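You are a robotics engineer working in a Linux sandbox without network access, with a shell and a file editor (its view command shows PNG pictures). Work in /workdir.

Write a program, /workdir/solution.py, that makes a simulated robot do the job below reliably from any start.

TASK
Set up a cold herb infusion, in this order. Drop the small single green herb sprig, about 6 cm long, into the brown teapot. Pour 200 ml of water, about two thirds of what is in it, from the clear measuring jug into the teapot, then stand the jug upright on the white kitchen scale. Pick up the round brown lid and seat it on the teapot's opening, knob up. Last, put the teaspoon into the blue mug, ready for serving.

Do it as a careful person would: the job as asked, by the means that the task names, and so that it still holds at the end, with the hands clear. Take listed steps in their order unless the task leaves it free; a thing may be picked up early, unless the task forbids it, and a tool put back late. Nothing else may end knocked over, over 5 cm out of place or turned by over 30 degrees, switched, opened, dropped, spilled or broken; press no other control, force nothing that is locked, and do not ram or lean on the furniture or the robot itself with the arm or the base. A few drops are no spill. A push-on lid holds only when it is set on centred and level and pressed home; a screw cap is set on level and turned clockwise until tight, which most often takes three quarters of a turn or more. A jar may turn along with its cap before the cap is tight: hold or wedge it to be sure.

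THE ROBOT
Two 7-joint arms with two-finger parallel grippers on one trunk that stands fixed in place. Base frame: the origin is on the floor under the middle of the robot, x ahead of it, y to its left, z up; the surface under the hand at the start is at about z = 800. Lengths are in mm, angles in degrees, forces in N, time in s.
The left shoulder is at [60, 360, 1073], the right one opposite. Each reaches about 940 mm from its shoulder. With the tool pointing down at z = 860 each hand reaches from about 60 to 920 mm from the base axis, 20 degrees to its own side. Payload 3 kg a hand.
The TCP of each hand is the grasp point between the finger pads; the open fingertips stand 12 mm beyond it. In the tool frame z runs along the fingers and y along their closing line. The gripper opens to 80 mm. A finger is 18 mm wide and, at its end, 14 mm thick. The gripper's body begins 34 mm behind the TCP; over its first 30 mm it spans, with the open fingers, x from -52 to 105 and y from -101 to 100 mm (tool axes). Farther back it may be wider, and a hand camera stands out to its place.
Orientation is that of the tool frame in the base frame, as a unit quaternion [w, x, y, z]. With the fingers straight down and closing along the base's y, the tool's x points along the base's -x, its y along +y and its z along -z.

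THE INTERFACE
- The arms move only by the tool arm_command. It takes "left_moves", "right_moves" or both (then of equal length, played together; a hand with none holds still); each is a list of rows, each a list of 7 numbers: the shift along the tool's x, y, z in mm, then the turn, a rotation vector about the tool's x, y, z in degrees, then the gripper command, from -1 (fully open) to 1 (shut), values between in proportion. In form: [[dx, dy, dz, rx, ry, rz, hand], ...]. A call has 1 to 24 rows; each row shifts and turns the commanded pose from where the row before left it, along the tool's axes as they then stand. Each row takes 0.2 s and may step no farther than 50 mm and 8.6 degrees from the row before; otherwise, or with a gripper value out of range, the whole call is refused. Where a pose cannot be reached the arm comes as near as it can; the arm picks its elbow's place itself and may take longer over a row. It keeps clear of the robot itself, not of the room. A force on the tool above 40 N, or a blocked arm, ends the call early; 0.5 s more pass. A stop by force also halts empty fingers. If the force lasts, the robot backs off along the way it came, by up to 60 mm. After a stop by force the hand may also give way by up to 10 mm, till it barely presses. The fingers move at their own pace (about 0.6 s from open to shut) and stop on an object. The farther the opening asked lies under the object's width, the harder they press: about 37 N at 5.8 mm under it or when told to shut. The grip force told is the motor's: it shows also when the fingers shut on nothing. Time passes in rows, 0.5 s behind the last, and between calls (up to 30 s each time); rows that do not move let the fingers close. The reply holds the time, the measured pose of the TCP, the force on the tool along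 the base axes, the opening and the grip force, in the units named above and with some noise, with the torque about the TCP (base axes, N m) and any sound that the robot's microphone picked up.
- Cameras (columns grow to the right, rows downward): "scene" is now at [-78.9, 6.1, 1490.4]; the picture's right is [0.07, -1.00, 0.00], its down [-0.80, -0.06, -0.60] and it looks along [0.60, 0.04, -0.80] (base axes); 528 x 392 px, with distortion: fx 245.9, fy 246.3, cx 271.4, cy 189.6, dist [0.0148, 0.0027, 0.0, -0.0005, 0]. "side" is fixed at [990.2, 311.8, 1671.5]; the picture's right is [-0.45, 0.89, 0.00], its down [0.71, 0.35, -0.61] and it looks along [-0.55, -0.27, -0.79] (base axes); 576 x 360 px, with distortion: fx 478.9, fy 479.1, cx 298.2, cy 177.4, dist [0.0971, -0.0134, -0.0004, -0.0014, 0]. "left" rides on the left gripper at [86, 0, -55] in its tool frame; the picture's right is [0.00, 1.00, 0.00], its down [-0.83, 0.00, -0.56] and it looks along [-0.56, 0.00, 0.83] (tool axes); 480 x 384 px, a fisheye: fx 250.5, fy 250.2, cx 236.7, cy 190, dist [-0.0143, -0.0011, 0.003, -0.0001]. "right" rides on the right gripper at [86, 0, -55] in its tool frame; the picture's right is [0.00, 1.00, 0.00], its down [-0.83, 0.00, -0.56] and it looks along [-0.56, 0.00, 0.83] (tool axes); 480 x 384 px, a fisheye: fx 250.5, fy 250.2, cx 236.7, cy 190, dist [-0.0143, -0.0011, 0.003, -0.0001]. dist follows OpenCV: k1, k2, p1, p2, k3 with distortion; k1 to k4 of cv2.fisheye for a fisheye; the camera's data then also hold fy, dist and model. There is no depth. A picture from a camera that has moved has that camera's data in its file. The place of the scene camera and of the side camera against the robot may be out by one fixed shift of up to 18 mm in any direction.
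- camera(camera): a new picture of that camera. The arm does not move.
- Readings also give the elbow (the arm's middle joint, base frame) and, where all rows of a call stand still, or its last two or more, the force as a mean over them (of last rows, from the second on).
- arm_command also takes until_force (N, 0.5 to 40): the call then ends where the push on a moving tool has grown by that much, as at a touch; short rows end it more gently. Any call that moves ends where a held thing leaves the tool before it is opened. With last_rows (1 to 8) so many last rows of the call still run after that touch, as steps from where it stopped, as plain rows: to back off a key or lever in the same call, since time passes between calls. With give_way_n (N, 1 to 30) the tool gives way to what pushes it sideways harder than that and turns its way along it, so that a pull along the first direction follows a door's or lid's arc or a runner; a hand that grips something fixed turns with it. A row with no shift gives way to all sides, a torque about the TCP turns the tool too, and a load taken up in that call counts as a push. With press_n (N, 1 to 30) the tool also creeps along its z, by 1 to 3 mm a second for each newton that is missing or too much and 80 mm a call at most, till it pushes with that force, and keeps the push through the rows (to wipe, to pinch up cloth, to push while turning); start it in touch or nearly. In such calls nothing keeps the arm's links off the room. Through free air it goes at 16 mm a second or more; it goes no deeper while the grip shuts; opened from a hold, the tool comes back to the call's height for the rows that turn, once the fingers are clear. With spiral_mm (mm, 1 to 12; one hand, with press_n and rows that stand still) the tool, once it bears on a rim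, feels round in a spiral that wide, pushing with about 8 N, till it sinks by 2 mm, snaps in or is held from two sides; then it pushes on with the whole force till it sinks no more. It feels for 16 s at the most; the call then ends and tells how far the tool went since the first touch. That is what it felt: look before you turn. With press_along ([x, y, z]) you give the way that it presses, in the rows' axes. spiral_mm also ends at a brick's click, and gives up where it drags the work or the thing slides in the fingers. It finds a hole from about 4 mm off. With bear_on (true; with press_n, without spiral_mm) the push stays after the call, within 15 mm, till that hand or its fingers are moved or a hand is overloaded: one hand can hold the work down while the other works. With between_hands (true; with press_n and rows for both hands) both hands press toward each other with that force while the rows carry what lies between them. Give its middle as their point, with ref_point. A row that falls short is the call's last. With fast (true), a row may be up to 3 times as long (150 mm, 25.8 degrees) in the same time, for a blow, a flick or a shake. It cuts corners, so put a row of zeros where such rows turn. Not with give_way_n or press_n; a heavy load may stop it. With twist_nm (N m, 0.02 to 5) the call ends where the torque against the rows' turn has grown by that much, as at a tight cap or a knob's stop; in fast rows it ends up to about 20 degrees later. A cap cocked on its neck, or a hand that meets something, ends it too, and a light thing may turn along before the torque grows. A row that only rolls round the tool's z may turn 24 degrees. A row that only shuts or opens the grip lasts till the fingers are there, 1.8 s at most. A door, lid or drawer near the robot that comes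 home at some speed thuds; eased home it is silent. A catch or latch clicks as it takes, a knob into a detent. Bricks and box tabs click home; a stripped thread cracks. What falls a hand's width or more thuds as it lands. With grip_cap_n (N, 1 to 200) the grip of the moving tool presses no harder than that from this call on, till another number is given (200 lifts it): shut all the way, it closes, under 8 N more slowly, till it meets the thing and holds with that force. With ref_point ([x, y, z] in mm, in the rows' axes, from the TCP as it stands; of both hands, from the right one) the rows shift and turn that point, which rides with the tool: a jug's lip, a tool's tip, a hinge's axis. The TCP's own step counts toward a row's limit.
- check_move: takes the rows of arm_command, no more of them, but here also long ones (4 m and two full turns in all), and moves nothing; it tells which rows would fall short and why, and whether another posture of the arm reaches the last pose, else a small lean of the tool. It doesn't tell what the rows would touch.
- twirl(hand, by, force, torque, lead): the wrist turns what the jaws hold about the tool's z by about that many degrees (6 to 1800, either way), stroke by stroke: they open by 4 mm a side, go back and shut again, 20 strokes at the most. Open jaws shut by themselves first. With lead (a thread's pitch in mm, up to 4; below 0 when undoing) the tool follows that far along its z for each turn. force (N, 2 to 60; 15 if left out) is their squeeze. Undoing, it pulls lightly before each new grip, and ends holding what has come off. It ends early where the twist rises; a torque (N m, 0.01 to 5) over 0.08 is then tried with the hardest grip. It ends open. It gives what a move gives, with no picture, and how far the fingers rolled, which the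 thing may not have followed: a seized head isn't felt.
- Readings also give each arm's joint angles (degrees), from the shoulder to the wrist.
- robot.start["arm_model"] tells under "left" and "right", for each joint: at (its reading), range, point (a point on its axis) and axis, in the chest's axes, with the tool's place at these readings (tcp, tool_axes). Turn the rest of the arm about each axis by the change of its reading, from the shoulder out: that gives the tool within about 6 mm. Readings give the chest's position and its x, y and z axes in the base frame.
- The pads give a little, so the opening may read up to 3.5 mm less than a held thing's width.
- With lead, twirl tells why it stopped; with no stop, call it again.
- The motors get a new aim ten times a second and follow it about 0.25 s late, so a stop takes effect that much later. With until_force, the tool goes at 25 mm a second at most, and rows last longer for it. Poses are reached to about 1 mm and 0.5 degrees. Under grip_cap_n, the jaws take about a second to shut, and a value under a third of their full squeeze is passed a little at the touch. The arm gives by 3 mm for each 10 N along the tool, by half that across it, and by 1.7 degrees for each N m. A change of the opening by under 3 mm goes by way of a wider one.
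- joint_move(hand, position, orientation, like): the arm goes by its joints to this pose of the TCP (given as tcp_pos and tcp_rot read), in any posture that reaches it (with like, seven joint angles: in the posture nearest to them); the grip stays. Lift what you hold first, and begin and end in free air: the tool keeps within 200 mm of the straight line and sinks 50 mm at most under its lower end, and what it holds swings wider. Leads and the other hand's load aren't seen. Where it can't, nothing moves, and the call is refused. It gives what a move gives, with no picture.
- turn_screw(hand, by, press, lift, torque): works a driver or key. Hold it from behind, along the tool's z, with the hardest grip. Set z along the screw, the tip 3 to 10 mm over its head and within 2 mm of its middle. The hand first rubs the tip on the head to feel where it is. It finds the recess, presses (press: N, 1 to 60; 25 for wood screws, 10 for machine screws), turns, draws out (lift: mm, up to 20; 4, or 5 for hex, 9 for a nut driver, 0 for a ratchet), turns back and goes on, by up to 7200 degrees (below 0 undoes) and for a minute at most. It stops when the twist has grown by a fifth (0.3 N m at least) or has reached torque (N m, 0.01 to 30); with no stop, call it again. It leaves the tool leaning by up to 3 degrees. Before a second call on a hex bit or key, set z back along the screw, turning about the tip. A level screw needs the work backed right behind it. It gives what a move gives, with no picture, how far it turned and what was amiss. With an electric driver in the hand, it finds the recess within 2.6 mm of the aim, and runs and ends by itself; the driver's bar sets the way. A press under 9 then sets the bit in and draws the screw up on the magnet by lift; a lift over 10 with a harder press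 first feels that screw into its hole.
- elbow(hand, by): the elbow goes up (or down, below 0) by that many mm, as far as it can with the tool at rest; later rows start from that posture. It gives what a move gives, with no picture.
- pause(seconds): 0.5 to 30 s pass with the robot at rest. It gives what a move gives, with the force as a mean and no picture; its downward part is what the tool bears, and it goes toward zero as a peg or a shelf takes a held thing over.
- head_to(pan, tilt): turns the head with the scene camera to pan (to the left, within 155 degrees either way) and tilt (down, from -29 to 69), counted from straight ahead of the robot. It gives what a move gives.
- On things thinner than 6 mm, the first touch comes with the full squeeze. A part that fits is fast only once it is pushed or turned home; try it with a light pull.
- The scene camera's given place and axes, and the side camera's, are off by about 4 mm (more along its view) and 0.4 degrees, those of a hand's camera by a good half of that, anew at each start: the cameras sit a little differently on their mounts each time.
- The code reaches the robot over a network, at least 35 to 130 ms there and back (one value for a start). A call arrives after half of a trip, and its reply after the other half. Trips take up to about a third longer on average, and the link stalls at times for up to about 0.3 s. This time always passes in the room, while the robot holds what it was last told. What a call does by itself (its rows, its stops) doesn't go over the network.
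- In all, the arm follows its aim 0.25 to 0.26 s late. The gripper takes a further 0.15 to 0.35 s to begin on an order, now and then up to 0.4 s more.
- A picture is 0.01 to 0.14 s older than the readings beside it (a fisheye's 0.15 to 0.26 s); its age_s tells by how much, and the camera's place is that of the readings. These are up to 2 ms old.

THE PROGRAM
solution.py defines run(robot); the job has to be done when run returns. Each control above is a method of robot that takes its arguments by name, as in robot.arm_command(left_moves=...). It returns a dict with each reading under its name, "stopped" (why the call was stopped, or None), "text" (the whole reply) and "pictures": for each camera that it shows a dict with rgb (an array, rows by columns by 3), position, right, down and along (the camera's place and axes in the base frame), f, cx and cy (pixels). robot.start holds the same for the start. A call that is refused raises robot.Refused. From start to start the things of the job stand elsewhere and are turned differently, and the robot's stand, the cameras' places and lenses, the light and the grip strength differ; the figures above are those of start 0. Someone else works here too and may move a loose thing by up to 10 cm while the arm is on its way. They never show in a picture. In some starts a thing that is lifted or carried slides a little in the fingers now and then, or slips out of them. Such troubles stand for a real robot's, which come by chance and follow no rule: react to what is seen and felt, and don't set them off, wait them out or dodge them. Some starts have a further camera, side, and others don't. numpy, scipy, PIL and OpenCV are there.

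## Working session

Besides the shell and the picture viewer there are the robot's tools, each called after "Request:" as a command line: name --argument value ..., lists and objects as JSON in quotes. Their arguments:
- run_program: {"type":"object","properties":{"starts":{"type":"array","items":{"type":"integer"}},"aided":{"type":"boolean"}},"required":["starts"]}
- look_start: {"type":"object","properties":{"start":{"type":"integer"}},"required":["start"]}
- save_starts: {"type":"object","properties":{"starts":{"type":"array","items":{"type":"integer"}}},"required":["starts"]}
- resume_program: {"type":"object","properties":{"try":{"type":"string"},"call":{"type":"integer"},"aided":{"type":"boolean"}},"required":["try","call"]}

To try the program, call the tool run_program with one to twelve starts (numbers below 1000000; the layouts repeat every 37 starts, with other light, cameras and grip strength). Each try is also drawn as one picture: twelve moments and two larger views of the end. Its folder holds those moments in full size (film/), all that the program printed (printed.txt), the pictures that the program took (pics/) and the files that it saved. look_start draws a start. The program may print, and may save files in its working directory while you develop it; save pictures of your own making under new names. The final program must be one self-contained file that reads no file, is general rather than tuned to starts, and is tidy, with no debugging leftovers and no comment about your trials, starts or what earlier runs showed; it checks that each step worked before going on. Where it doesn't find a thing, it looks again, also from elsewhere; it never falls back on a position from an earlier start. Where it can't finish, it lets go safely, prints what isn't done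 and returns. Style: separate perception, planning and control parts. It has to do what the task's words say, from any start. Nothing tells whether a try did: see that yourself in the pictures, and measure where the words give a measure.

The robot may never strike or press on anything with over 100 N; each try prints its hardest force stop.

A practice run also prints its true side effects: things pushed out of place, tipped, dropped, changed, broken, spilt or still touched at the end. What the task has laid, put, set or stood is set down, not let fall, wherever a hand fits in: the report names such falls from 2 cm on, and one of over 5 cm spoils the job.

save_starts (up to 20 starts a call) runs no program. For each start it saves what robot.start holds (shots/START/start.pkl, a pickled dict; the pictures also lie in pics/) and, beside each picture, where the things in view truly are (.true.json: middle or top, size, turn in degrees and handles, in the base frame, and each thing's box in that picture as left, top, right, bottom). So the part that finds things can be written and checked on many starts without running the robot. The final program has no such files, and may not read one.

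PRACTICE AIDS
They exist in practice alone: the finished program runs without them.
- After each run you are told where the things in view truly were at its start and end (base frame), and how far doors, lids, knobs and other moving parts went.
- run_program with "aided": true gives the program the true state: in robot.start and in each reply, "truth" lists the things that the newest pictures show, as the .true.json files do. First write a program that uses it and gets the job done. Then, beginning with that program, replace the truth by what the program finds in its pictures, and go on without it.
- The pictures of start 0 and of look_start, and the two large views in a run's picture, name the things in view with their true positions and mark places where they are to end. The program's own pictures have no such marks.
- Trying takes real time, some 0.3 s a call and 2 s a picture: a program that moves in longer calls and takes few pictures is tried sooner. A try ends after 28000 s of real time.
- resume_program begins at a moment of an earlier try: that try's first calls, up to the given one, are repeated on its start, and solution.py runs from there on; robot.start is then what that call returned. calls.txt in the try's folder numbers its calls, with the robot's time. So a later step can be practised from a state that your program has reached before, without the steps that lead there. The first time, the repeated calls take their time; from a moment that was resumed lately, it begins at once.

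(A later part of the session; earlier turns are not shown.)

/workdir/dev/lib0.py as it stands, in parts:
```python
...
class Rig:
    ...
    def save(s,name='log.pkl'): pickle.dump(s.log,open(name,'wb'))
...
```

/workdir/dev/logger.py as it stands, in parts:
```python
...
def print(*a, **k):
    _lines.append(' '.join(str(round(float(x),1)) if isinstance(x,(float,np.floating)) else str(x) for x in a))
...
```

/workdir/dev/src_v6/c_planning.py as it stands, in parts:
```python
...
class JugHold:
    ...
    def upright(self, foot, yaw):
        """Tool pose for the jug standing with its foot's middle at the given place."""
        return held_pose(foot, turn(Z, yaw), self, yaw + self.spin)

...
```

View /workdir/runs/030_start108/film.png

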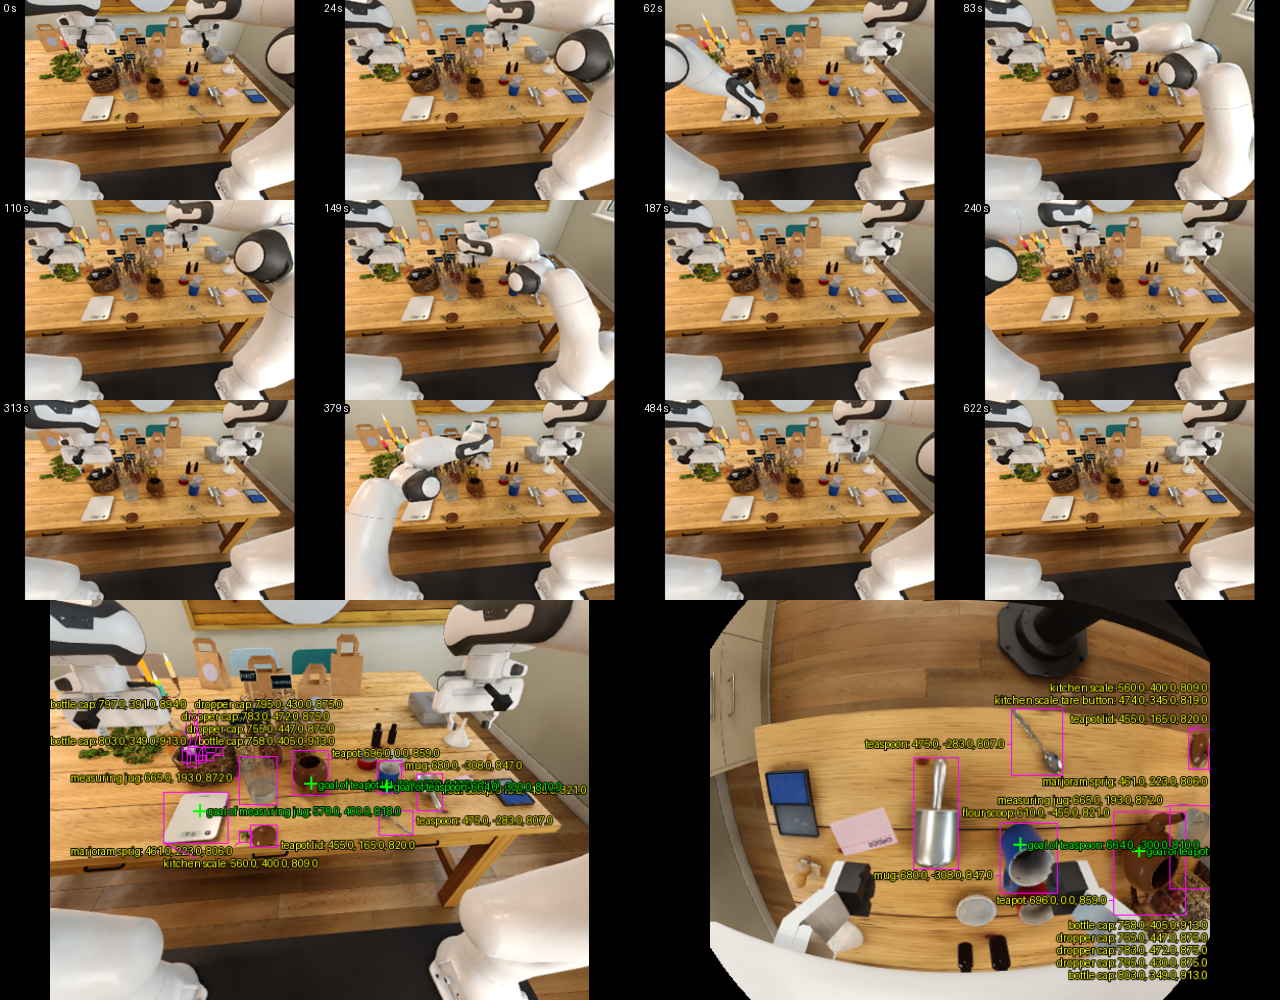

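View /workdir/runs/030_start107/film.png

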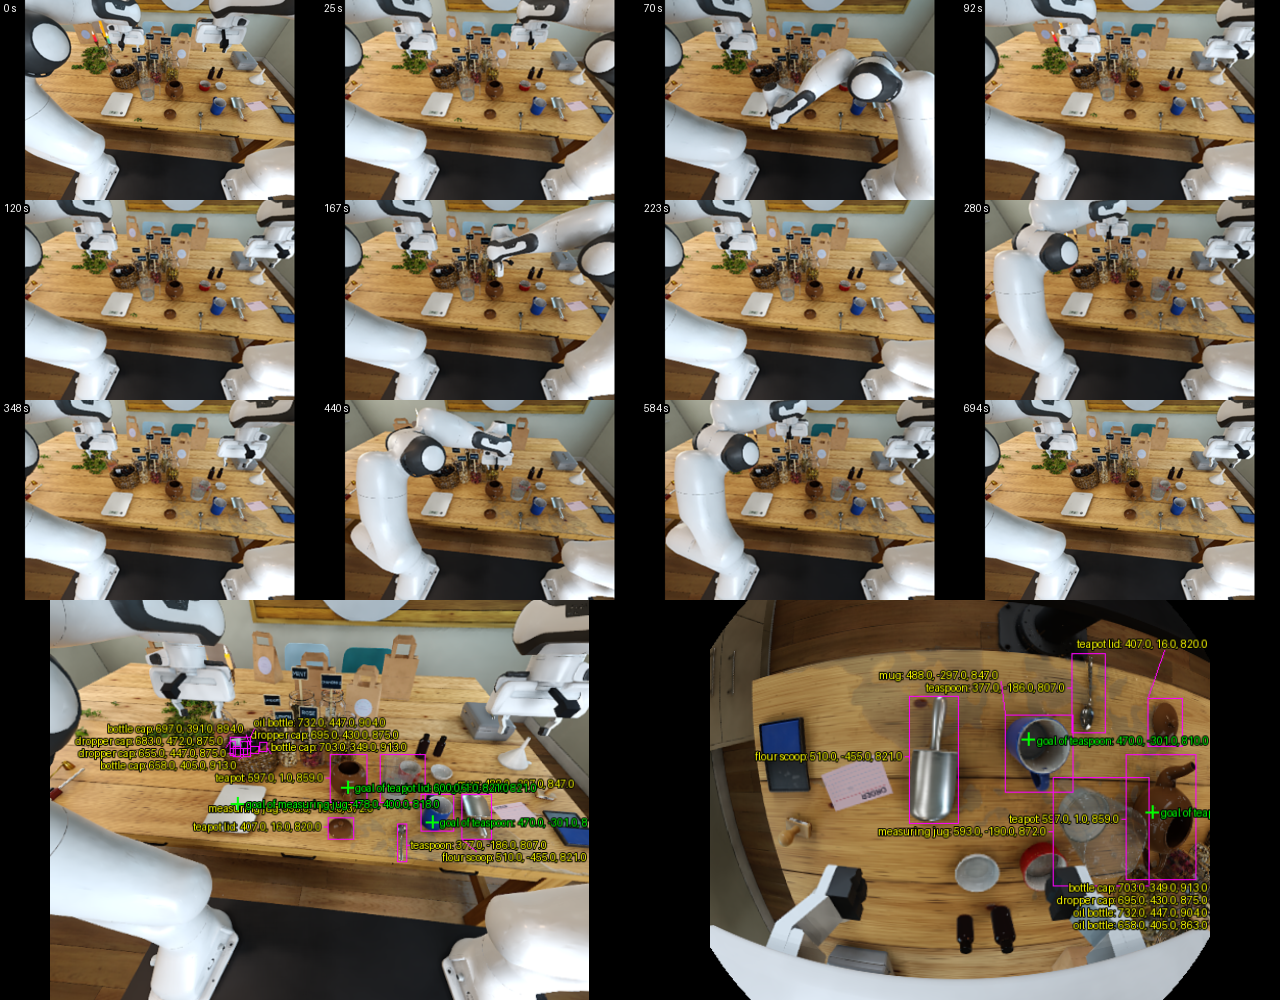

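```bash
cd /workdir/dev && cat logger.py build.sh tr.py; ls; ls ../runs | tr '\n' ' '
```

```text
# ---- development only: logs pictures and events
import pickle as _pickle, sys as _sys, builtins as _bi
_run = run
_lines = []
def print(*a, **k):
    _lines.append(' '.join(str(round(float(x),1)) if isinstance(x,(float,np.floating)) else str(x) for x in a))
_NAMES={'marjoram sprig':'sprig','teapot':'teapot','measuring jug':'jug','teapot lid':'lid','teaspoon':'spoon','mug':'mug','kitchen scale pan':'scale'}
class _Spy:
    def __init__(s, robot):
        s._r = robot; s.start = robot.start; s.Refused = robot.Refused; s.log = []; s.last = robot.start; s.n = 0; s.trace=[]
        s._note(robot.start,'start')
    def _note(s, r, name):
        if 'TRUE' not in globals(): globals()['TRUE']={}
        for t in r.get('truth') or []:
            if t['name'] in _NAMES: TRUE[t['name']] = t
        if 'time' in r:
            s.last = r
            s.trace.append((s.n,name,_sys._getframe(2).f_code.co_name,{k:v for k,v in r.items() if k not in('pictures','truth','arm_model','text')},{_NAMES[t['name']]:t for t in r.get('truth') or [] if t['name'] in _NAMES}))
            for k in r:
                if 'sound' in k or 'hear' in k or 'micro' in k: print('  [%d] %s: %s'%(s.n,k,r[k]))
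            if r.get('stopped') and 'as was asked' not in r['stopped']: print('  [%d] %s'%(s.n,r['stopped'][:90]))
    def __getattr__(s, name):
        f = getattr(s._r, name)
        def call(**k):
            s.n += 1
            r = f(**k); s._note(r,name)
            if name == 'camera':
                fr = _sys._getframe(1); tags = []
                while fr and len(tags) < 5:
                    tags.append(fr.f_code.co_name + (':'+fr.f_locals['name'] if isinstance(fr.f_locals.get('name'),str) else '')); fr = fr.f_back
                d = dict(r['pictures'][k['camera']]); d.update(cam=k['camera'], tags=tags, call=s.n, truth={_NAMES[n]:t for n,t in TRUE.items()}, seen=[_NAMES[t['name']] for t in r.get('truth') or [] if t['name'] in _NAMES],
                    read={a:b for a,b in s.last.items() if a not in('pictures','truth','text','arm_model')})
                s.log.append(d)
            return r
        return call
def run(robot):
    spy = _Spy(robot)
    try: _run(spy)
    finally:
        _pickle.dump(spy.log, open('log.pkl','wb')); _pickle.dump(spy.trace, open('trace.pkl','wb'))
        open('out.txt','w').write('\n'.join(_lines)+'\n')
        _bi.print(' | '.join(l for l in _lines if not l.startswith(('#','  [')))[-600:])
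def _wrap(name, show):
    f = globals()[name]
    def g(*a, **k):
        r = f(*a, **k); print('#', name, show(r, a) if r is not None else None); return r
    globals()[name] = g
_wrap('plan_pour', lambda r, a: 'az%.0f spin%.0f c%.0f dir%.0f' % (np.degrees(np.arctan2(*r.hold.place[1::-1])), r.spin, r.clearance, wrap(r.pour_yaw + 180)))
_wrap('plan_shifting_pinch', lambda r, a: 'az%.0f spin%.0f c%.0f' % (np.degrees(np.arctan2(*r.hold.place[1::-1])), r.spin, r.clearance))
_wrap('plan_rest', lambda r, a: np.round(r))
_wrap('best_grasp', lambda r, a: '%s %s m%.2f c%.0f' % (r.arm.side, np.round(r.pose), r.merit, r.clearance))
_wrap('lid_slip', lambda r, a: r.round(1))
_touch = Arm.touch
def _t(self, pose, **k):
    r = _touch(self, pose, **k); print('# touch', _sys._getframe(1).f_code.co_name, r, self.aim[2] - pose[2]); return r
Arm.touch = _t
_grasp = Arm.grasp
def _g(self, name):
    _grasp(self, name); print('# grasp', name, self.opening, self.reading[self.side + '_grip_force'])
Arm.grasp = _g
#!/bin/bash
cd /workdir/dev
case $1 in
 aided) cat src/a_geometry.py aided_stub.py src/c_planning.py src/d_control.py logger.py > ../solution.py;;
 dev) cat src/a_geometry.py src/b_perception.py src/c_planning.py src/d_control.py logger.py > ../solution.py;;
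 final) cat src/a_geometry.py src/b_perception.py src/c_planning.py src/d_control.py > ../solution.py;;
esac
python3 -m py_compile ../solution.py && wc -l ../solution.py
import pickle,sys,numpy as np
run=sys.argv[1]; a=int(sys.argv[2]); b=int(sys.argv[3]); side=sys.argv[4]; names=sys.argv[5:]
for n,m,c,r,t in pickle.load(open(f'/workdir/runs/{run}/trace.pkl','rb')):
    if a<=n<=b:
        print(n,m[:5],c[:10],'t%.1f'%r['time'],np.round(r[side+'_tcp_pos']).astype(int),'F',r[side+'_wrist_force'],'T',r[side+'_torque'],'w',r[side+'_grip_width'],r[side+'_grip_force'],(r.get('stopped') or '')[:40],r.get('heard',''),
          *[(k,np.round(t[k].get('centre',t[k].get('top'))).astype(int).tolist(),round(t[k]['yaw']),t[k].get('tilt','')) for k in names if k in t])
aided_stub.py
build.sh
cam.py
chk.py
cl.pkl
common.py
data.py
ds.py
e1.py
e2.py
e3.py
e4.py
e5.py
e6.py
ed.py
exp.sh
exp_slip.py
exp_sprig.py
exp_tip.py
f1.py
f10.py
f11.py
f12.py
f13.py
f14.py
f2.py
f3.py
f4.py
f5.py
f6.py
f7.py
f8.py
f9.py
g1.py
g2.py
g3.py
g4.py
g5.py
g6.py
g7.py
j1.py
j2.py
j3.py
j4.py
kin0.py
lib0.py
logger.py
m1.py
m2.py
mock.py
plan_test.py
pt.py
pt2.py
resume_build.py
s1.py
s2.py
s3.py
sheet.py
slip.py
sp.py
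src
src_v1
src_v2
src_v3
src_v4
src_v5
src_v6
t5.py
t6.py
t7.py
tr.py
v.png
v2.png
003_start0 004_start0 005_start0 006_start13 006_start50 007_start50 008_start1 008_start17 009_start1 010_start17 011_start21 012_start1 013_start2 013_start3 013_start4 013_start5 013_start6 013_start7 014_start11 014_start12 014_start24 014_start28 014_start29 014_start36 014_start54 014_start9 015_start34 015_start45 015_start57 015_start8 016_start29 016_start3 017_start29 017_start3 018_start1 018_start12 018_start17 018_start24 018_start28 018_start29 018_start8 018_start9 019_start1 019_start12 019_start16 019_start19 019_start26 019_start28 019_start29 019_start31 019_start32 019_start35 020_start16 021_start16 022_start0 023_start0 023_start3 024_start10 024_start12 024_start14 024_start15 024_start18 024_start22 024_start23 024_start25 024_start27 024_start32 025_start22 026_start22 027_start22 028_start12 029_start25 029_start27 030_start101 030_start102 030_start103 030_start104 030_start105 030_start106 030_start107 030_start108 030_start109 030_start110 
```

```bash
cd /workdir/dev && python3 - <<'E'
import pickle,numpy as np,glob
for run in sorted(glob.glob('../runs/*/trace.pkl')):
    tr=pickle.load(open(run,'rb'))
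    for i,(n,m,c,r,t) in enumerate(tr):
        s=r.get('stopped') or ''
        if 'le' in s and ('left the' in s or 'leav' in s or 'slip' in s):
            print(run.split('/')[2],n,s[:100],[ (r[a+'_grip_width'],r[a+'_grip_force'],round(r[a+'_tcp_pos'][2])) for a in('left','right')])
E
cat j4.py; cat e3.py | head -60
```

```text
008_start1 45 stopped in row 9 (left hand): the held thing left the tool; the commanded pose is now the measured o [(0.2, 16.7, 1061), (80.0, 0.1, 1163)]
008_start17 120 stopped in row 6 (right hand): the held thing left the tool; the commanded pose is now the measured  [(34.2, 0.0, 1163), (0.2, 21.1, 984)]
013_start5 218 stopped in row 7 (right hand): the held thing left the tool; the commanded pose is now the measured  [(43.8, 0.1, 1163), (0.0, 19.4, 896)]
013_start7 219 stopped in row 6 (right hand): the held thing left the tool; the commanded pose is now the measured  [(34.3, 0.0, 1166), (0.0, 30.2, 884)]
014_start36 22 stopped in row 8 (right hand): the held thing left the tool; the commanded pose is now the measured  [(80.2, 0.1, 1162), (0.0, 32.5, 1003)]
014_start54 249 stopped in row 8 (right hand): the held thing left the tool; the commanded pose is now the measured  [(44.1, 0.0, 1162), (0.0, 19.5, 898)]
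018_start1 41 stopped in row 9 (left hand): the held thing left the tool; the commanded pose is now the measured o [(0.0, 15.8, 1017), (80.0, 0.2, 1156)]
018_start29 44 stopped in row 4 (right hand): the held thing left the tool; the commanded pose is now the measured  [(79.7, 0.0, 1162), (0.1, 16.0, 968)]
019_start12 42 stopped in row 11 (left hand): the held thing left the tool; the commanded pose is now the measured  [(0.2, 22.0, 1015), (80.0, 0.0, 1159)]
019_start16 199 stopped in row 1 (left hand): the held thing left the tool; the commanded pose is now the measured o [(0.0, 21.9, 1068), (79.9, 0.0, 1159)]
024_start32 94 stopped in row 7 (right hand): the held thing left the tool; the commanded pose is now the measured  [(80.3, 0.1, 1160), (0.0, 15.7, 1015)]
import pickle,sys,numpy as np
exec(open('src/a_geometry.py').read())
for n,m,c,r,t in pickle.load(open(f'/workdir/runs/{sys.argv[1]}/trace.pkl','rb')):
    if r['left_grip_force']>10 and r['left_grip_width']<8 and 'jug' in t:
        w,x,y,z=r['left_tcp_rot'];A=Rotation.from_quat([x,y,z,w]).as_matrix(); p=np.array(r['left_tcp_pos']); j=t['jug']
        print(n,m[:5],'t%.1f'%r['time'],p.round().astype(int),'lean%.0f'%np.degrees(np.arccos(-A[2,2])),'F',r['left_wrist_force'][2],'w',r['left_grip_width'],'jug in tool',((np.array(j['centre'])-p)@A).round().astype(int),'tilt',j.get('tilt'),r.get('heard',''))
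exec(open('ed.py').read())
s=open(C).read()
a=s.index("def plan_rest("); b=s.index("    rating = rate_with_load(arm, paths, obstacles, 44,")
s=s[:a]+'''def plan_rest(arm, obstacles, hold, body, next_path, away_from=None):
    """Pose that sets the held thing down on a free part of the arm's side of the table, turned so that
    next_path(thing, spin) has room. body is the thing's points in its own axes."""
    side = np.sign(arm.home[1])
    spots = grid_points(obstacles.clutter.table_edge + np.arange(100, 301, 25), side * np.arange(-75, 451, 25), (TABLE_Z + 5,))
    appeal = (np.minimum(obstacles.distance(spots), 150) + 3 * np.minimum(obstacles.clutter.bare_radius(spots), 70)
              - 0.15 * np.linalg.norm(spots - arm.aim[:3], axis=1))
    if away_from:
        appeal += 3 * np.minimum(np.linalg.norm(spots - away_from.point((0, 0, 0)), axis=1), 200)
    paths = []
    for spot, yaw in product(spots[np.argsort(-appeal)[:16]], range(0, 360, 30)):
        thing = Thing(spot[0], spot[1], yaw)
        rest = held_pose(thing.point((0, 0, 0)), turn(Z, yaw), hold, arm.aim[3])
        high = at_height(rest, arm.aim[2])
        paths.append([arm.aim, high, rest, high, *next_path(thing, rest[3])])
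'''+s[b:]
open(C,'w').write(s)
sub(C,'''def plan_pour(arm, obstacles, jug, pot):
''','''def pinch_path(jug, near_spin):
    """Path that measures the jug from both sides and then pinches it beside the handle."""
    grasp = JugHold(PINCH_BESIDE_HANDLE, 1).grasp(jug, near_spin)
    return [jug_lookout(jug, -90), jug_lookout(jug, 90), at_height(grasp, TRAVEL_Z + 60), grasp]


def plan_pour(arm, obstacles, jug, pot):
''')
sub(C,'''def serving_grip(spoon, near_spin):
    return spoon_grip(spoon, SPOON_WAIST, 30, near_spin + wrap(spoon.yaw + 180 - near_spin))
''','''def serving_path(spoon, near_spin):
    """Path to the best grasp for standing the spoon in the mug."""
    return from_above(spoon_grip(spoon, SPOON_WAIST, 30, near_spin + wrap(spoon.yaw + 180 - near_spin)))
''')
sub(D,'''    def set_aside(self, arm, hold, body, next_grasp):
        """Sets what the hand holds down in a free place, where it can be grasped better."""
        arm.set_down(required(plan_rest(arm, self.obstacles(), hold, body, next_grasp), f"there is no free place for the {arm.load.name}"))
''','''    def set_aside(self, arm, hold, body, next_path):
        """Sets what the hand holds down in a free place, where it can be grasped better and leaves room at the sprig."""
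        rest = plan_rest(arm, self.obstacles(), hold, body, next_path, away_from=self.things.get("sprig"))
        arm.set_down(required(rest, f"there is no free place for the {arm.load.name}"))
''')
sub(D,"JUG_BODY, JugHold(PINCH_BESIDE_HANDLE, 1).grasp)","JUG_BODY, pinch_path)")
s=open(D).read(); s=s.replace("SPOON_BODY, serving_grip)","SPOON_BODY, serving_path)"); open(D,'w').write(s)
```

```bash
cd /workdir/runs && for r in 003_start0 004_start0 005_start0 006_start13 006_start50; do echo == $r; head -c 1800 $r/printed.txt; echo; done
```

```text
== 003_start0
<class 'list'> [{'name': 'marjoram sprig', 'centre': [406.0, 168.0, 806.0], 'size': [61.0, 29.0, 11.0], 'yaw': -180.0, 'tilt': 3, 'foot_top_z': [798.0, 813.0]}, {'name': 'teapot', 'centre': [646.0, -50.0, 859.0], 'size': [253.0, 140.0, 119.0], 'yaw': 0.0, 'tilt': 0, 'foot_top_z': [800.0, 919.0], 'handles': [[767.0
dict_keys(['stopped', 'text', 'time', 'left_tcp_pos', 'left_tcp_rot', 'left_wrist_force', 'left_torque', 'left_grip_width', 'left_grip_force', 'left_joint angles', 'left_elbow', 'right_tcp_pos', 'right_tcp_rot', 'right_wrist_force', 'right_torque', 'right_grip_width', 'right_grip_force', 'right_joint angles', 'right_elbow', "right joints allow a turn about the tool's z of", 'chest position', 'chest axes', 'head pan, tilt', 'truth', 'pictures']) [] time: 2.0
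left_tcp_pos: [575.7, 269.6, 1162.8]
left_tcp_rot: [0.0, 0.0, 1.0, 0.0]
left_wrist_force: [-0.2, 0.0, -0.9]
left_torque: [-0.02, -0.05, -0.03]
left_grip_width: 80.2
left_grip_force: 0.0
left_joint angles: [5.9, -7.0, 3.9, 113.0, 0.5, 74.0, 9.6]
left_elbow: [102.5, 347.9, 1397.8]
right_tcp_pos: [499.1, -420.6, 1198.5]
right_tcp_rot: [0.001, 0.0, 1.0, 0.001]
right_wrist_force: [0.3, 0.3, 0.3]
right_torque: [-0.02, 0.02, 0.01]
right_grip_width: 80.3
right_grip_force: 0.1
right_joint angles: [-0.3, -21.4, -6.4, 122.2, -2.2, 79.0, -5.9]
right_elbow: [19.5, -368.2, 1398.0]
right joints allow a turn about the tool's z of: [130.0, -260.0]
chest position: [0.2, 0.0, 1073.0]
chest axes: [[1.0, 0.0, -0.0002], [0.0, 1.0, -0.0001], [0.0002, 0.0001, 1.0]]
head pan, tilt: [4.1, 53.3] 1.9737741947174072
0 -24 [ 616.  122. 1087.] [616.8, 122.7, 1086.5] [12.8, 25.7, 9.6, 78.8, 4.8, 98.3, 22.3] [0.4, 0.6, 0.7]
Traceback (most recent call last):
== 004_start0
0 -24 [ 616.  122. 1087.] [616.7, 121.6, 1086.6] [12.8, 25.6, 9.7, 78.9, 4.7, 98.0, 22.0] [-0.2, -0.3, -0.5]
shot 2.9149162769317627 5.8 0.205
0 0 [ 532.  122. 1073.] [531.8, 121.2, 1073.9] [15.2, -3.1, 11.5, 121.7, 0.5, 61.7, 26.7] [0.2, 0.9, 0.5]
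shot 2.160639762878418 8.1 0.226
0 25 [ 450.  122. 1042.] [449.7, 121.2, 1042.2] [13.4, -23.0, 20.8, 153.1, -12.6, 28.2, 44.1] [-0.6, -1.2, 0.6]
shot 2.830371618270874 10.6 0.219
0 42 [ 405.  122. 1003.] [405.0, 121.7, 1002.3] [-7.5, -35.1, 47.9, 168.1, -24.2, 4.0, 66.0] [0.0, -0.8, -0.4]
shot 2.0480685234069824 14.1 0.219
-45 20 [ 483.  199. 1066.] [482.5, 199.2, 1065.7] [44.0, -26.7, -25.2, 150.7, -4.8, 35.1, -21.7] [-1.1, -0.4, -0.1]
shot 3.3826122283935547 18.3 0.226
-90 0 [ 560.  150. 1073.] [560.3, 150.3, 1073.4] [54.4, -1.2, -31.4, 119.5, -0.9, 61.3, -66.6] [-0.7, 0.3, 0.2]
shot 2.5302910804748535 21.3 0.224
-90 25 [ 560.  232. 1042.] [560.0, 232.2, 1042.5] [49.6, -5.9, -41.3, 130.4, 26.0, 53.7, -97.0] [-0.9, -0.6, -0.3]
shot 2.249434232711792 23.7 0.224
45 0 [ 540.  102. 1073.] [539.5, 102.4, 1072.5] [40.7, -0.6, -12.5, 119.0, 0.3, 61.5, 73.2] [0.6, 0.8, -0.2]
shot 2.0192294120788574 30.1 0.232
teapot 0 -24 [ 702.  -50. 1034.] [688.8, -70.4, 1078.0] [19.4, 57.0, 8.1, 27.0, 2.9, 116.7, 26.0]
teapot 70 30 [ 601. -175. 1025.] [599.4, -174.7, 1023.5] [-1.7, 1.3, 16.8, 129.5, 40.7, 38.2, -85.2]
teapot lid 45 -24 [483.   5. 935.] [481.8, 5.5, 934.6] [16.8, 27.3, 27.9, 102.4, -12.6, 78.0, 5.0]
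teapot lid 45 15 [414. -64. 960.] [413.3, -62.7, 960.4] [11.5, -10.7, 30.4, 152.7, 16.3, 22.4, -17.0]
teaspoon 0 -24 [ 552. -205.  942.] [552.7, -201.8, 940.7] [-0.9, 17.9, 17.6, 113.3, 1.5, 72.7, 16.3]
mug 0 -24 [ 539. -350.  992.] [539.5, -349.6, 992.0] [-8.8, 7.9, 10.1, 118.1, -0.7, 78.2, 1.8]
teaspoon 70 -10 [ 503. -184.  951.] [50
== 005_start0
   jug [560.0, 122.0, 872.0] 87.0 0 [800.0, 945.0] tcp [575.1, 269.3, 1163.3] [0.001, 0.0, 1.0, 0.0] w 80.2 0.1 F [-1.0, 0.0, 0.3] [0.02, 0.0, 0.0]
grasp 78 132 0 0
   jug [560.0, 123.0, 872.0] 87.0 0 [800.0, 945.0] tcp [562.7, 185.0, 931.8] [-0.004, -0.687, 0.727, -0.001] w 22.0 37.1 F [-1.6, -0.1, 1.0] [-0.02, 0.0, -0.02]
STOP stopped in row 6 (left hand): the held thing left the tool; the commanded pose is now the measured one
   jug [560.0, 130.0, 872.0] 86.0 0 [800.0, 945.0] tcp [564.2, 185.8, 972.7] [0.004, -0.69, 0.724, 0.0] w 0.2 27.1 F [0.2, -0.5, -1.2] [0.02, -0.01, -0.04]
{'name': 'measuring jug', 'centre': [560.0, 130.0, 872.0], 'size': [173.0, 120.0, 145.0], 'yaw': 86.0, 'tilt': 0, 'foot_top_z': [800.0, 945.0], 'handles': [[566.0, 211.0, 880.0]]}
   jug [560.0, 130.0, 872.0] 86.0 0 [800.0, 945.0] tcp [564.2, 185.8, 972.6] [0.004, -0.69, 0.724, 0.0] w 0.2 26.5 F [0.0, -1.3, 0.1] [0.01, -0.03, -0.01]
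STOP stopped in row 6 (left hand): the force on the tool changed by as much as was asked; the commanded pose now lies on the row's line, as far along as the tool got
time: 26.6
left_tcp_pos: [563.8, 185.4, 951.1]
left_tcp_rot: [0.004, -0.69, 0.724, 0.0]
left_wrist_force: [0.1, 0.6, 1.4]
left_torque: [0.05, 0.0, 0.0]
left_grip_width: 0.2
left_grip_force: 26.4
left_
   jug [560.0, 131.0, 872.0] 86.0 0 [800.0, 945.0] tcp [562.8, 185.2, 1032.4] [0.001, -0.687, 0.727, -0.003] w 52.3 0.2 F [0.3, 1.4, -0.6] [0.01, 0.0, -0.05]
grasp 86 126 0 0
   jug [560.0, 131.0, 872.0] 86.0 0 [800.0, 945.0] tcp [564.9, 202.1, 925.8] [-0.002, -0.683, 0.73, 0.0] w 21.9 37.3 F [-0.9, 0.5, 0.5] [-0.02, -0.13, 0.0]
   jug [559.0, 132.0, 912.0] 86.0 1 [837.0, 986.0] tcp [564.1, 202.6, 966.2] [-0.001, -0.683, 0.731, 0.002] w 21.9 36.9 F [1.1, 0.7, -3.5] [0.38, -0.02, 0.06]
{'name': 'measurin
== 006_start13
rim 56.3 129 28 (4.2, 35.9) tilt [0, 0, 1, 1] [840.0, 986.0] 4.2 [-0.2, -0.13, -0.01] 40.700000000000045
rim 56.3 124 28 (4.0, 35.8) tilt [0, 0, 0, 2] [837.0, 987.0] 2.9 [-0.24, -0.1, -0.02] 40.39999999999998
h 86 126 0 (21.8, 35.7) LOST
h 82 126 0 (22.1, 36.0) tilt [9, 9, 15, 16] [802.0, 989.0] 22.1 [-0.26, 0.02, -0.01] 40.200000000000045
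h 90 126 0 (21.9, 36.1) tilt [9, 12, 18, 22] [790.0, 991.0] 21.7 [0.13, 0.05, 0.03] 44.700000000000045
h 86 122 0 (21.6, 36.0) tilt [13, 15, 18, 19] [793.0, 986.0] 21.6 [-0.24, -0.04, 0.0] 39.60000000000002
h 90 121 0 (21.9, 35.6) tilt [8, 13, 16, 17] [797.0, 987.0] 21.9 [-0.28, 0.05, 0.02] 40.39999999999998
h 93 117 0 (21.8, 36.1) tilt [16, 18, 20, 20] [792.0, 988.0] 21.8 [0.06, -0.02, 0.0] 41.10000000000002
h 86 129 0 (21.7, 36.0) tilt [8, 15, 16, 17] [797.0, 987.0] 22.2 [-0.27, 0.02, -0.03] 39.60000000000002
h 88 124 20 (21.8, 36.2) tilt [15, 15, 21, 22] [791.0, 991.0] 21.9 [0.27, 0.02, 0.03] 43.799999999999955

== 006_start50
rim 56.3 129 28 (4.2, 20.7) tilt [1, 1, 1, 1] [836.0, 984.0] 4.2 [-0.21, -0.14, 0.01] 37.89999999999998
rim 56.3 124 28 (4.0, 21.3) tilt [0, 0, 0, 0] [841.0, 987.0] 4.0 [-0.21, -0.14, -0.01] 41.5
h 86 126 0 (22.1, 21.4) tilt [20, 20, 24, 25] [790.0, 994.0] 21.8 [0.12, -0.05, 0.0] 43.10000000000002
h 82 126 0 (22.1, 21.0) tilt [22, 22, 25, 26] [790.0, 996.0] 22.2 [-0.01, -0.02, 0.01] 43.200000000000045
STOP stopped in row 6 (left hand): the force on the tool passed its limit at 40 
h 90 126 0 (22.0, 20.9) tilt [18, 19, 20, 26] [789.0, 996.0] 21.8 [-0.2, 0.01, 0.02] 47.700000000000045
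h 86 122 0 (22.0, 21.2) tilt [21, 21, 29, 57] [780.0, 1004.0] 0.0 [0.01, 0.07, -0.04] 43.299999999999955
STOP stopped in row 6 (left hand): the force on the tool passed its limit at 44 
h 90 121 0 (0.0, 16.3) tilt [86, 86, 86, 86] [751.0, 946.0] 0.0 [0.03, 0.04, 0.01] 40.299999999999955
h 93 117 0 (0.0, 16.4) tilt [86, 86, 86, 86] [751.0, 946.0] 0.0 [-0.01, 0.01, 0.01] 38.200000000000045
h 86 129 0 (0.0, 16.5) tilt [86, 86, 86, 86] [751.0, 946.0] 0.0 [-0.05, -0.01, 0.0] 41.0
h 88 124 20 (0.0, 16.1) tilt [86, 86, 86, 86] [751.0, 946.0] 0.0 [-0.03, 0.01, -0.01] 38.700000000000045
```

```bash
cd /workdir/dev && cat exp_slip.py; for r in 009_start1 010_start17 012_start1 025_start22 026_start22 027_start22; do echo == $r; ls ../runs/$r | tr '\n' ' '; head -c 2500 ../runs/$r/printed.txt; echo; done
```

```text
def state(r):
    j=[t for t in r.get('truth') or [] if t['name']=='measuring jug']
    j=j[0] if j else None
    print('t%.1f'%r['time'],np.round(r['left_tcp_pos']).astype(int),r['left_wrist_force'][2],r['left_torque'],r['left_grip_width'],j and (np.round(j['centre']).astype(int).tolist(),round(j['yaw']),j.get('tilt')),(r.get('stopped') or '')[:20])
def run(robot):
    r=robot.start
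    w,x,y,z=r['left_tcp_rot']; A=Rotation.from_quat([x,y,z,w]).as_matrix()
    up=(A.T@Z*12).tolist()
    r=robot.arm_command(left_moves=[up+[0,0,0,1]]*3); state(r)
    flow=np.array([17.5,-53.3,0]); flow/=np.linalg.norm(flow)
    ax=A.T@np.cross(Z,flow)
    r=robot.arm_command(left_moves=[[0,0,0]+(ax*3).tolist()+[1]]*10); state(r)
    A=turn(np.cross(Z,flow),30)@A
    up=(A.T@Z*12).tolist()
    for k in range(7):
        r=robot.arm_command(left_moves=[up+[0,0,0,1]]*2); state(r)
        if r['left_grip_width']<0.8: break
    for k in range(1):
        r=robot.arm_command(left_moves=[[0,0,0,0,0,0,1]]); state(r)
== 009_start1
calls.txt film film.png pics printed.txt solution.py 59.4 949 4.1 21.3 [626.0, 168.0, 897.0] 0  
60.2 958 4.1 21.1 [625.0, 168.0, 907.0] 0  
60.9 968 4.1 21.2 [626.0, 168.0, 917.0] 0  
61.7 979 4.1 21.0 [625.0, 168.0, 927.0] 0  
62.4 988 4.1 21.0 [626.0, 168.0, 937.0] 0  
63.2 999 12.0 0.0 [578.0, 144.0, 895.0] 33  
64.4 1008 0.0 16.2 [527.0, 124.0, 873.0] 0 stopped in row 1 (left hand): the held thing left  

== 010_start17
calls.txt film film.png pics printed.txt solution.py 209.8 867 9.1 0.0 [564.0, -226.0, 831.0] 26  
210.6 877 8.8 26.2 [564.0, -225.0, 836.0] 31  
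211.4 885 8.4 27.0 [565.0, -225.0, 844.0] 31  
212.1 896 8.4 27.3 [565.0, -224.0, 854.0] 31  
212.9 906 8.4 26.5 [566.0, -224.0, 864.0] 31  
213.7 914 8.4 27.0 [566.0, -223.0, 873.0] 31  
214.4 924 8.4 27.0 [565.0, -224.0, 883.0] 32  
215.2 934 8.4 27.0 [566.0, -224.0, 893.0] 32  
215.9 944 8.4 27.0 [565.0, -225.0, 903.0] 32  
216.7 954 8.4 26.6 [565.0, -225.0, 913.0] 32  
217.5 964 8.4 26.6 [565.0, -225.0, 922.0] 32  
218.2 974 8.4 27.0 [565.0, -225.0, 932.0] 32  
219.0 984 8.4 26.9 [565.0, -224.0, 942.0] 32  
219.8 995 8.4 27.2 [565.0, -224.0, 953.0] 32  

== 012_start1
calls.txt film film.png pics printed.txt solution.py 59.2 925 4.2 21.3 [625.0, 168.0, 884.0] 1  
60.0 936 4.2 21.2 [625.0, 168.0, 896.0] 0  
60.7 948 4.2 20.8 [626.0, 168.0, 908.0] 0  
61.5 960 4.2 21.3 [625.0, 168.0, 920.0] 0  
62.2 972 4.2 20.9 [625.0, 168.0, 932.0] 0  
63.2 982 5.9 17.0 [617.0, 164.0, 912.0] 10  
63.9 995 3.0 20.9 [626.0, 170.0, 932.0] 1  
64.7 1007 3.0 20.7 [625.0, 171.0, 944.0] 0  
65.4 1021 3.0 21.0 [626.0, 169.0, 957.0] 0  
66.2 1032 3.0 21.2 [627.0, 169.0, 968.0] 0  
67.0 1044 3.0 20.7 [627.0, 169.0, 980.0] 0  
67.7 1056 3.0 20.8 [627.0, 169.0, 992.0] 0  

== 025_start22
calls.txt film film.png printed.txt solution.py 
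== 026_start22
calls.txt film film.png printed.txt solution.py 
== 027_start22
calls.txt film film.png printed.txt solution.py 
```

```bash
cd /workdir
ls runs/004_start0/pics runs/005_start0/pics | head -60; python3 - <<'E'
from PIL import Image
import glob
fs=sorted(glob.glob('/workdir/runs/004_start0/pics/*left.png'))[:8]
im=Image.new('RGB',(480*4,384*2))
for i,f in enumerate(fs): im.paste(Image.open(f),(480*(i%4),384*(i//4)))
im.save('/workdir/dev/v.png')
E
```

```text
runs/004_start0/pics:
000_left.json
000_left.png
000_right.json
000_right.png
000_scene.json
000_scene.png
000_side.json
000_side.png
005_left.json
005_left.png
008_left.json
008_left.png
011_left.json
011_left.png
016_left.json
016_left.png
021_left.json
021_left.png
024_left.json
024_left.png
028_left.json
028_left.png
033_left.json
033_left.png
037_left.json
037_left.png
042_right.json
042_right.png
046_right.json
046_right.png
051_right.json
051_right.png
055_right.json
055_right.png
060_right.json
060_right.png
065_right.json
065_right.png
070_right.json
070_right.png

runs/005_start0/pics:
000_left.json
000_left.png
000_right.json
000_right.png
000_scene.json
000_scene.png
000_side.json
000_side.png
003_right.json
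003_right.png
009_left.json
009_left.png
010_right.json
010_right.png
013_left.json
013_left.png
014_right.json
```

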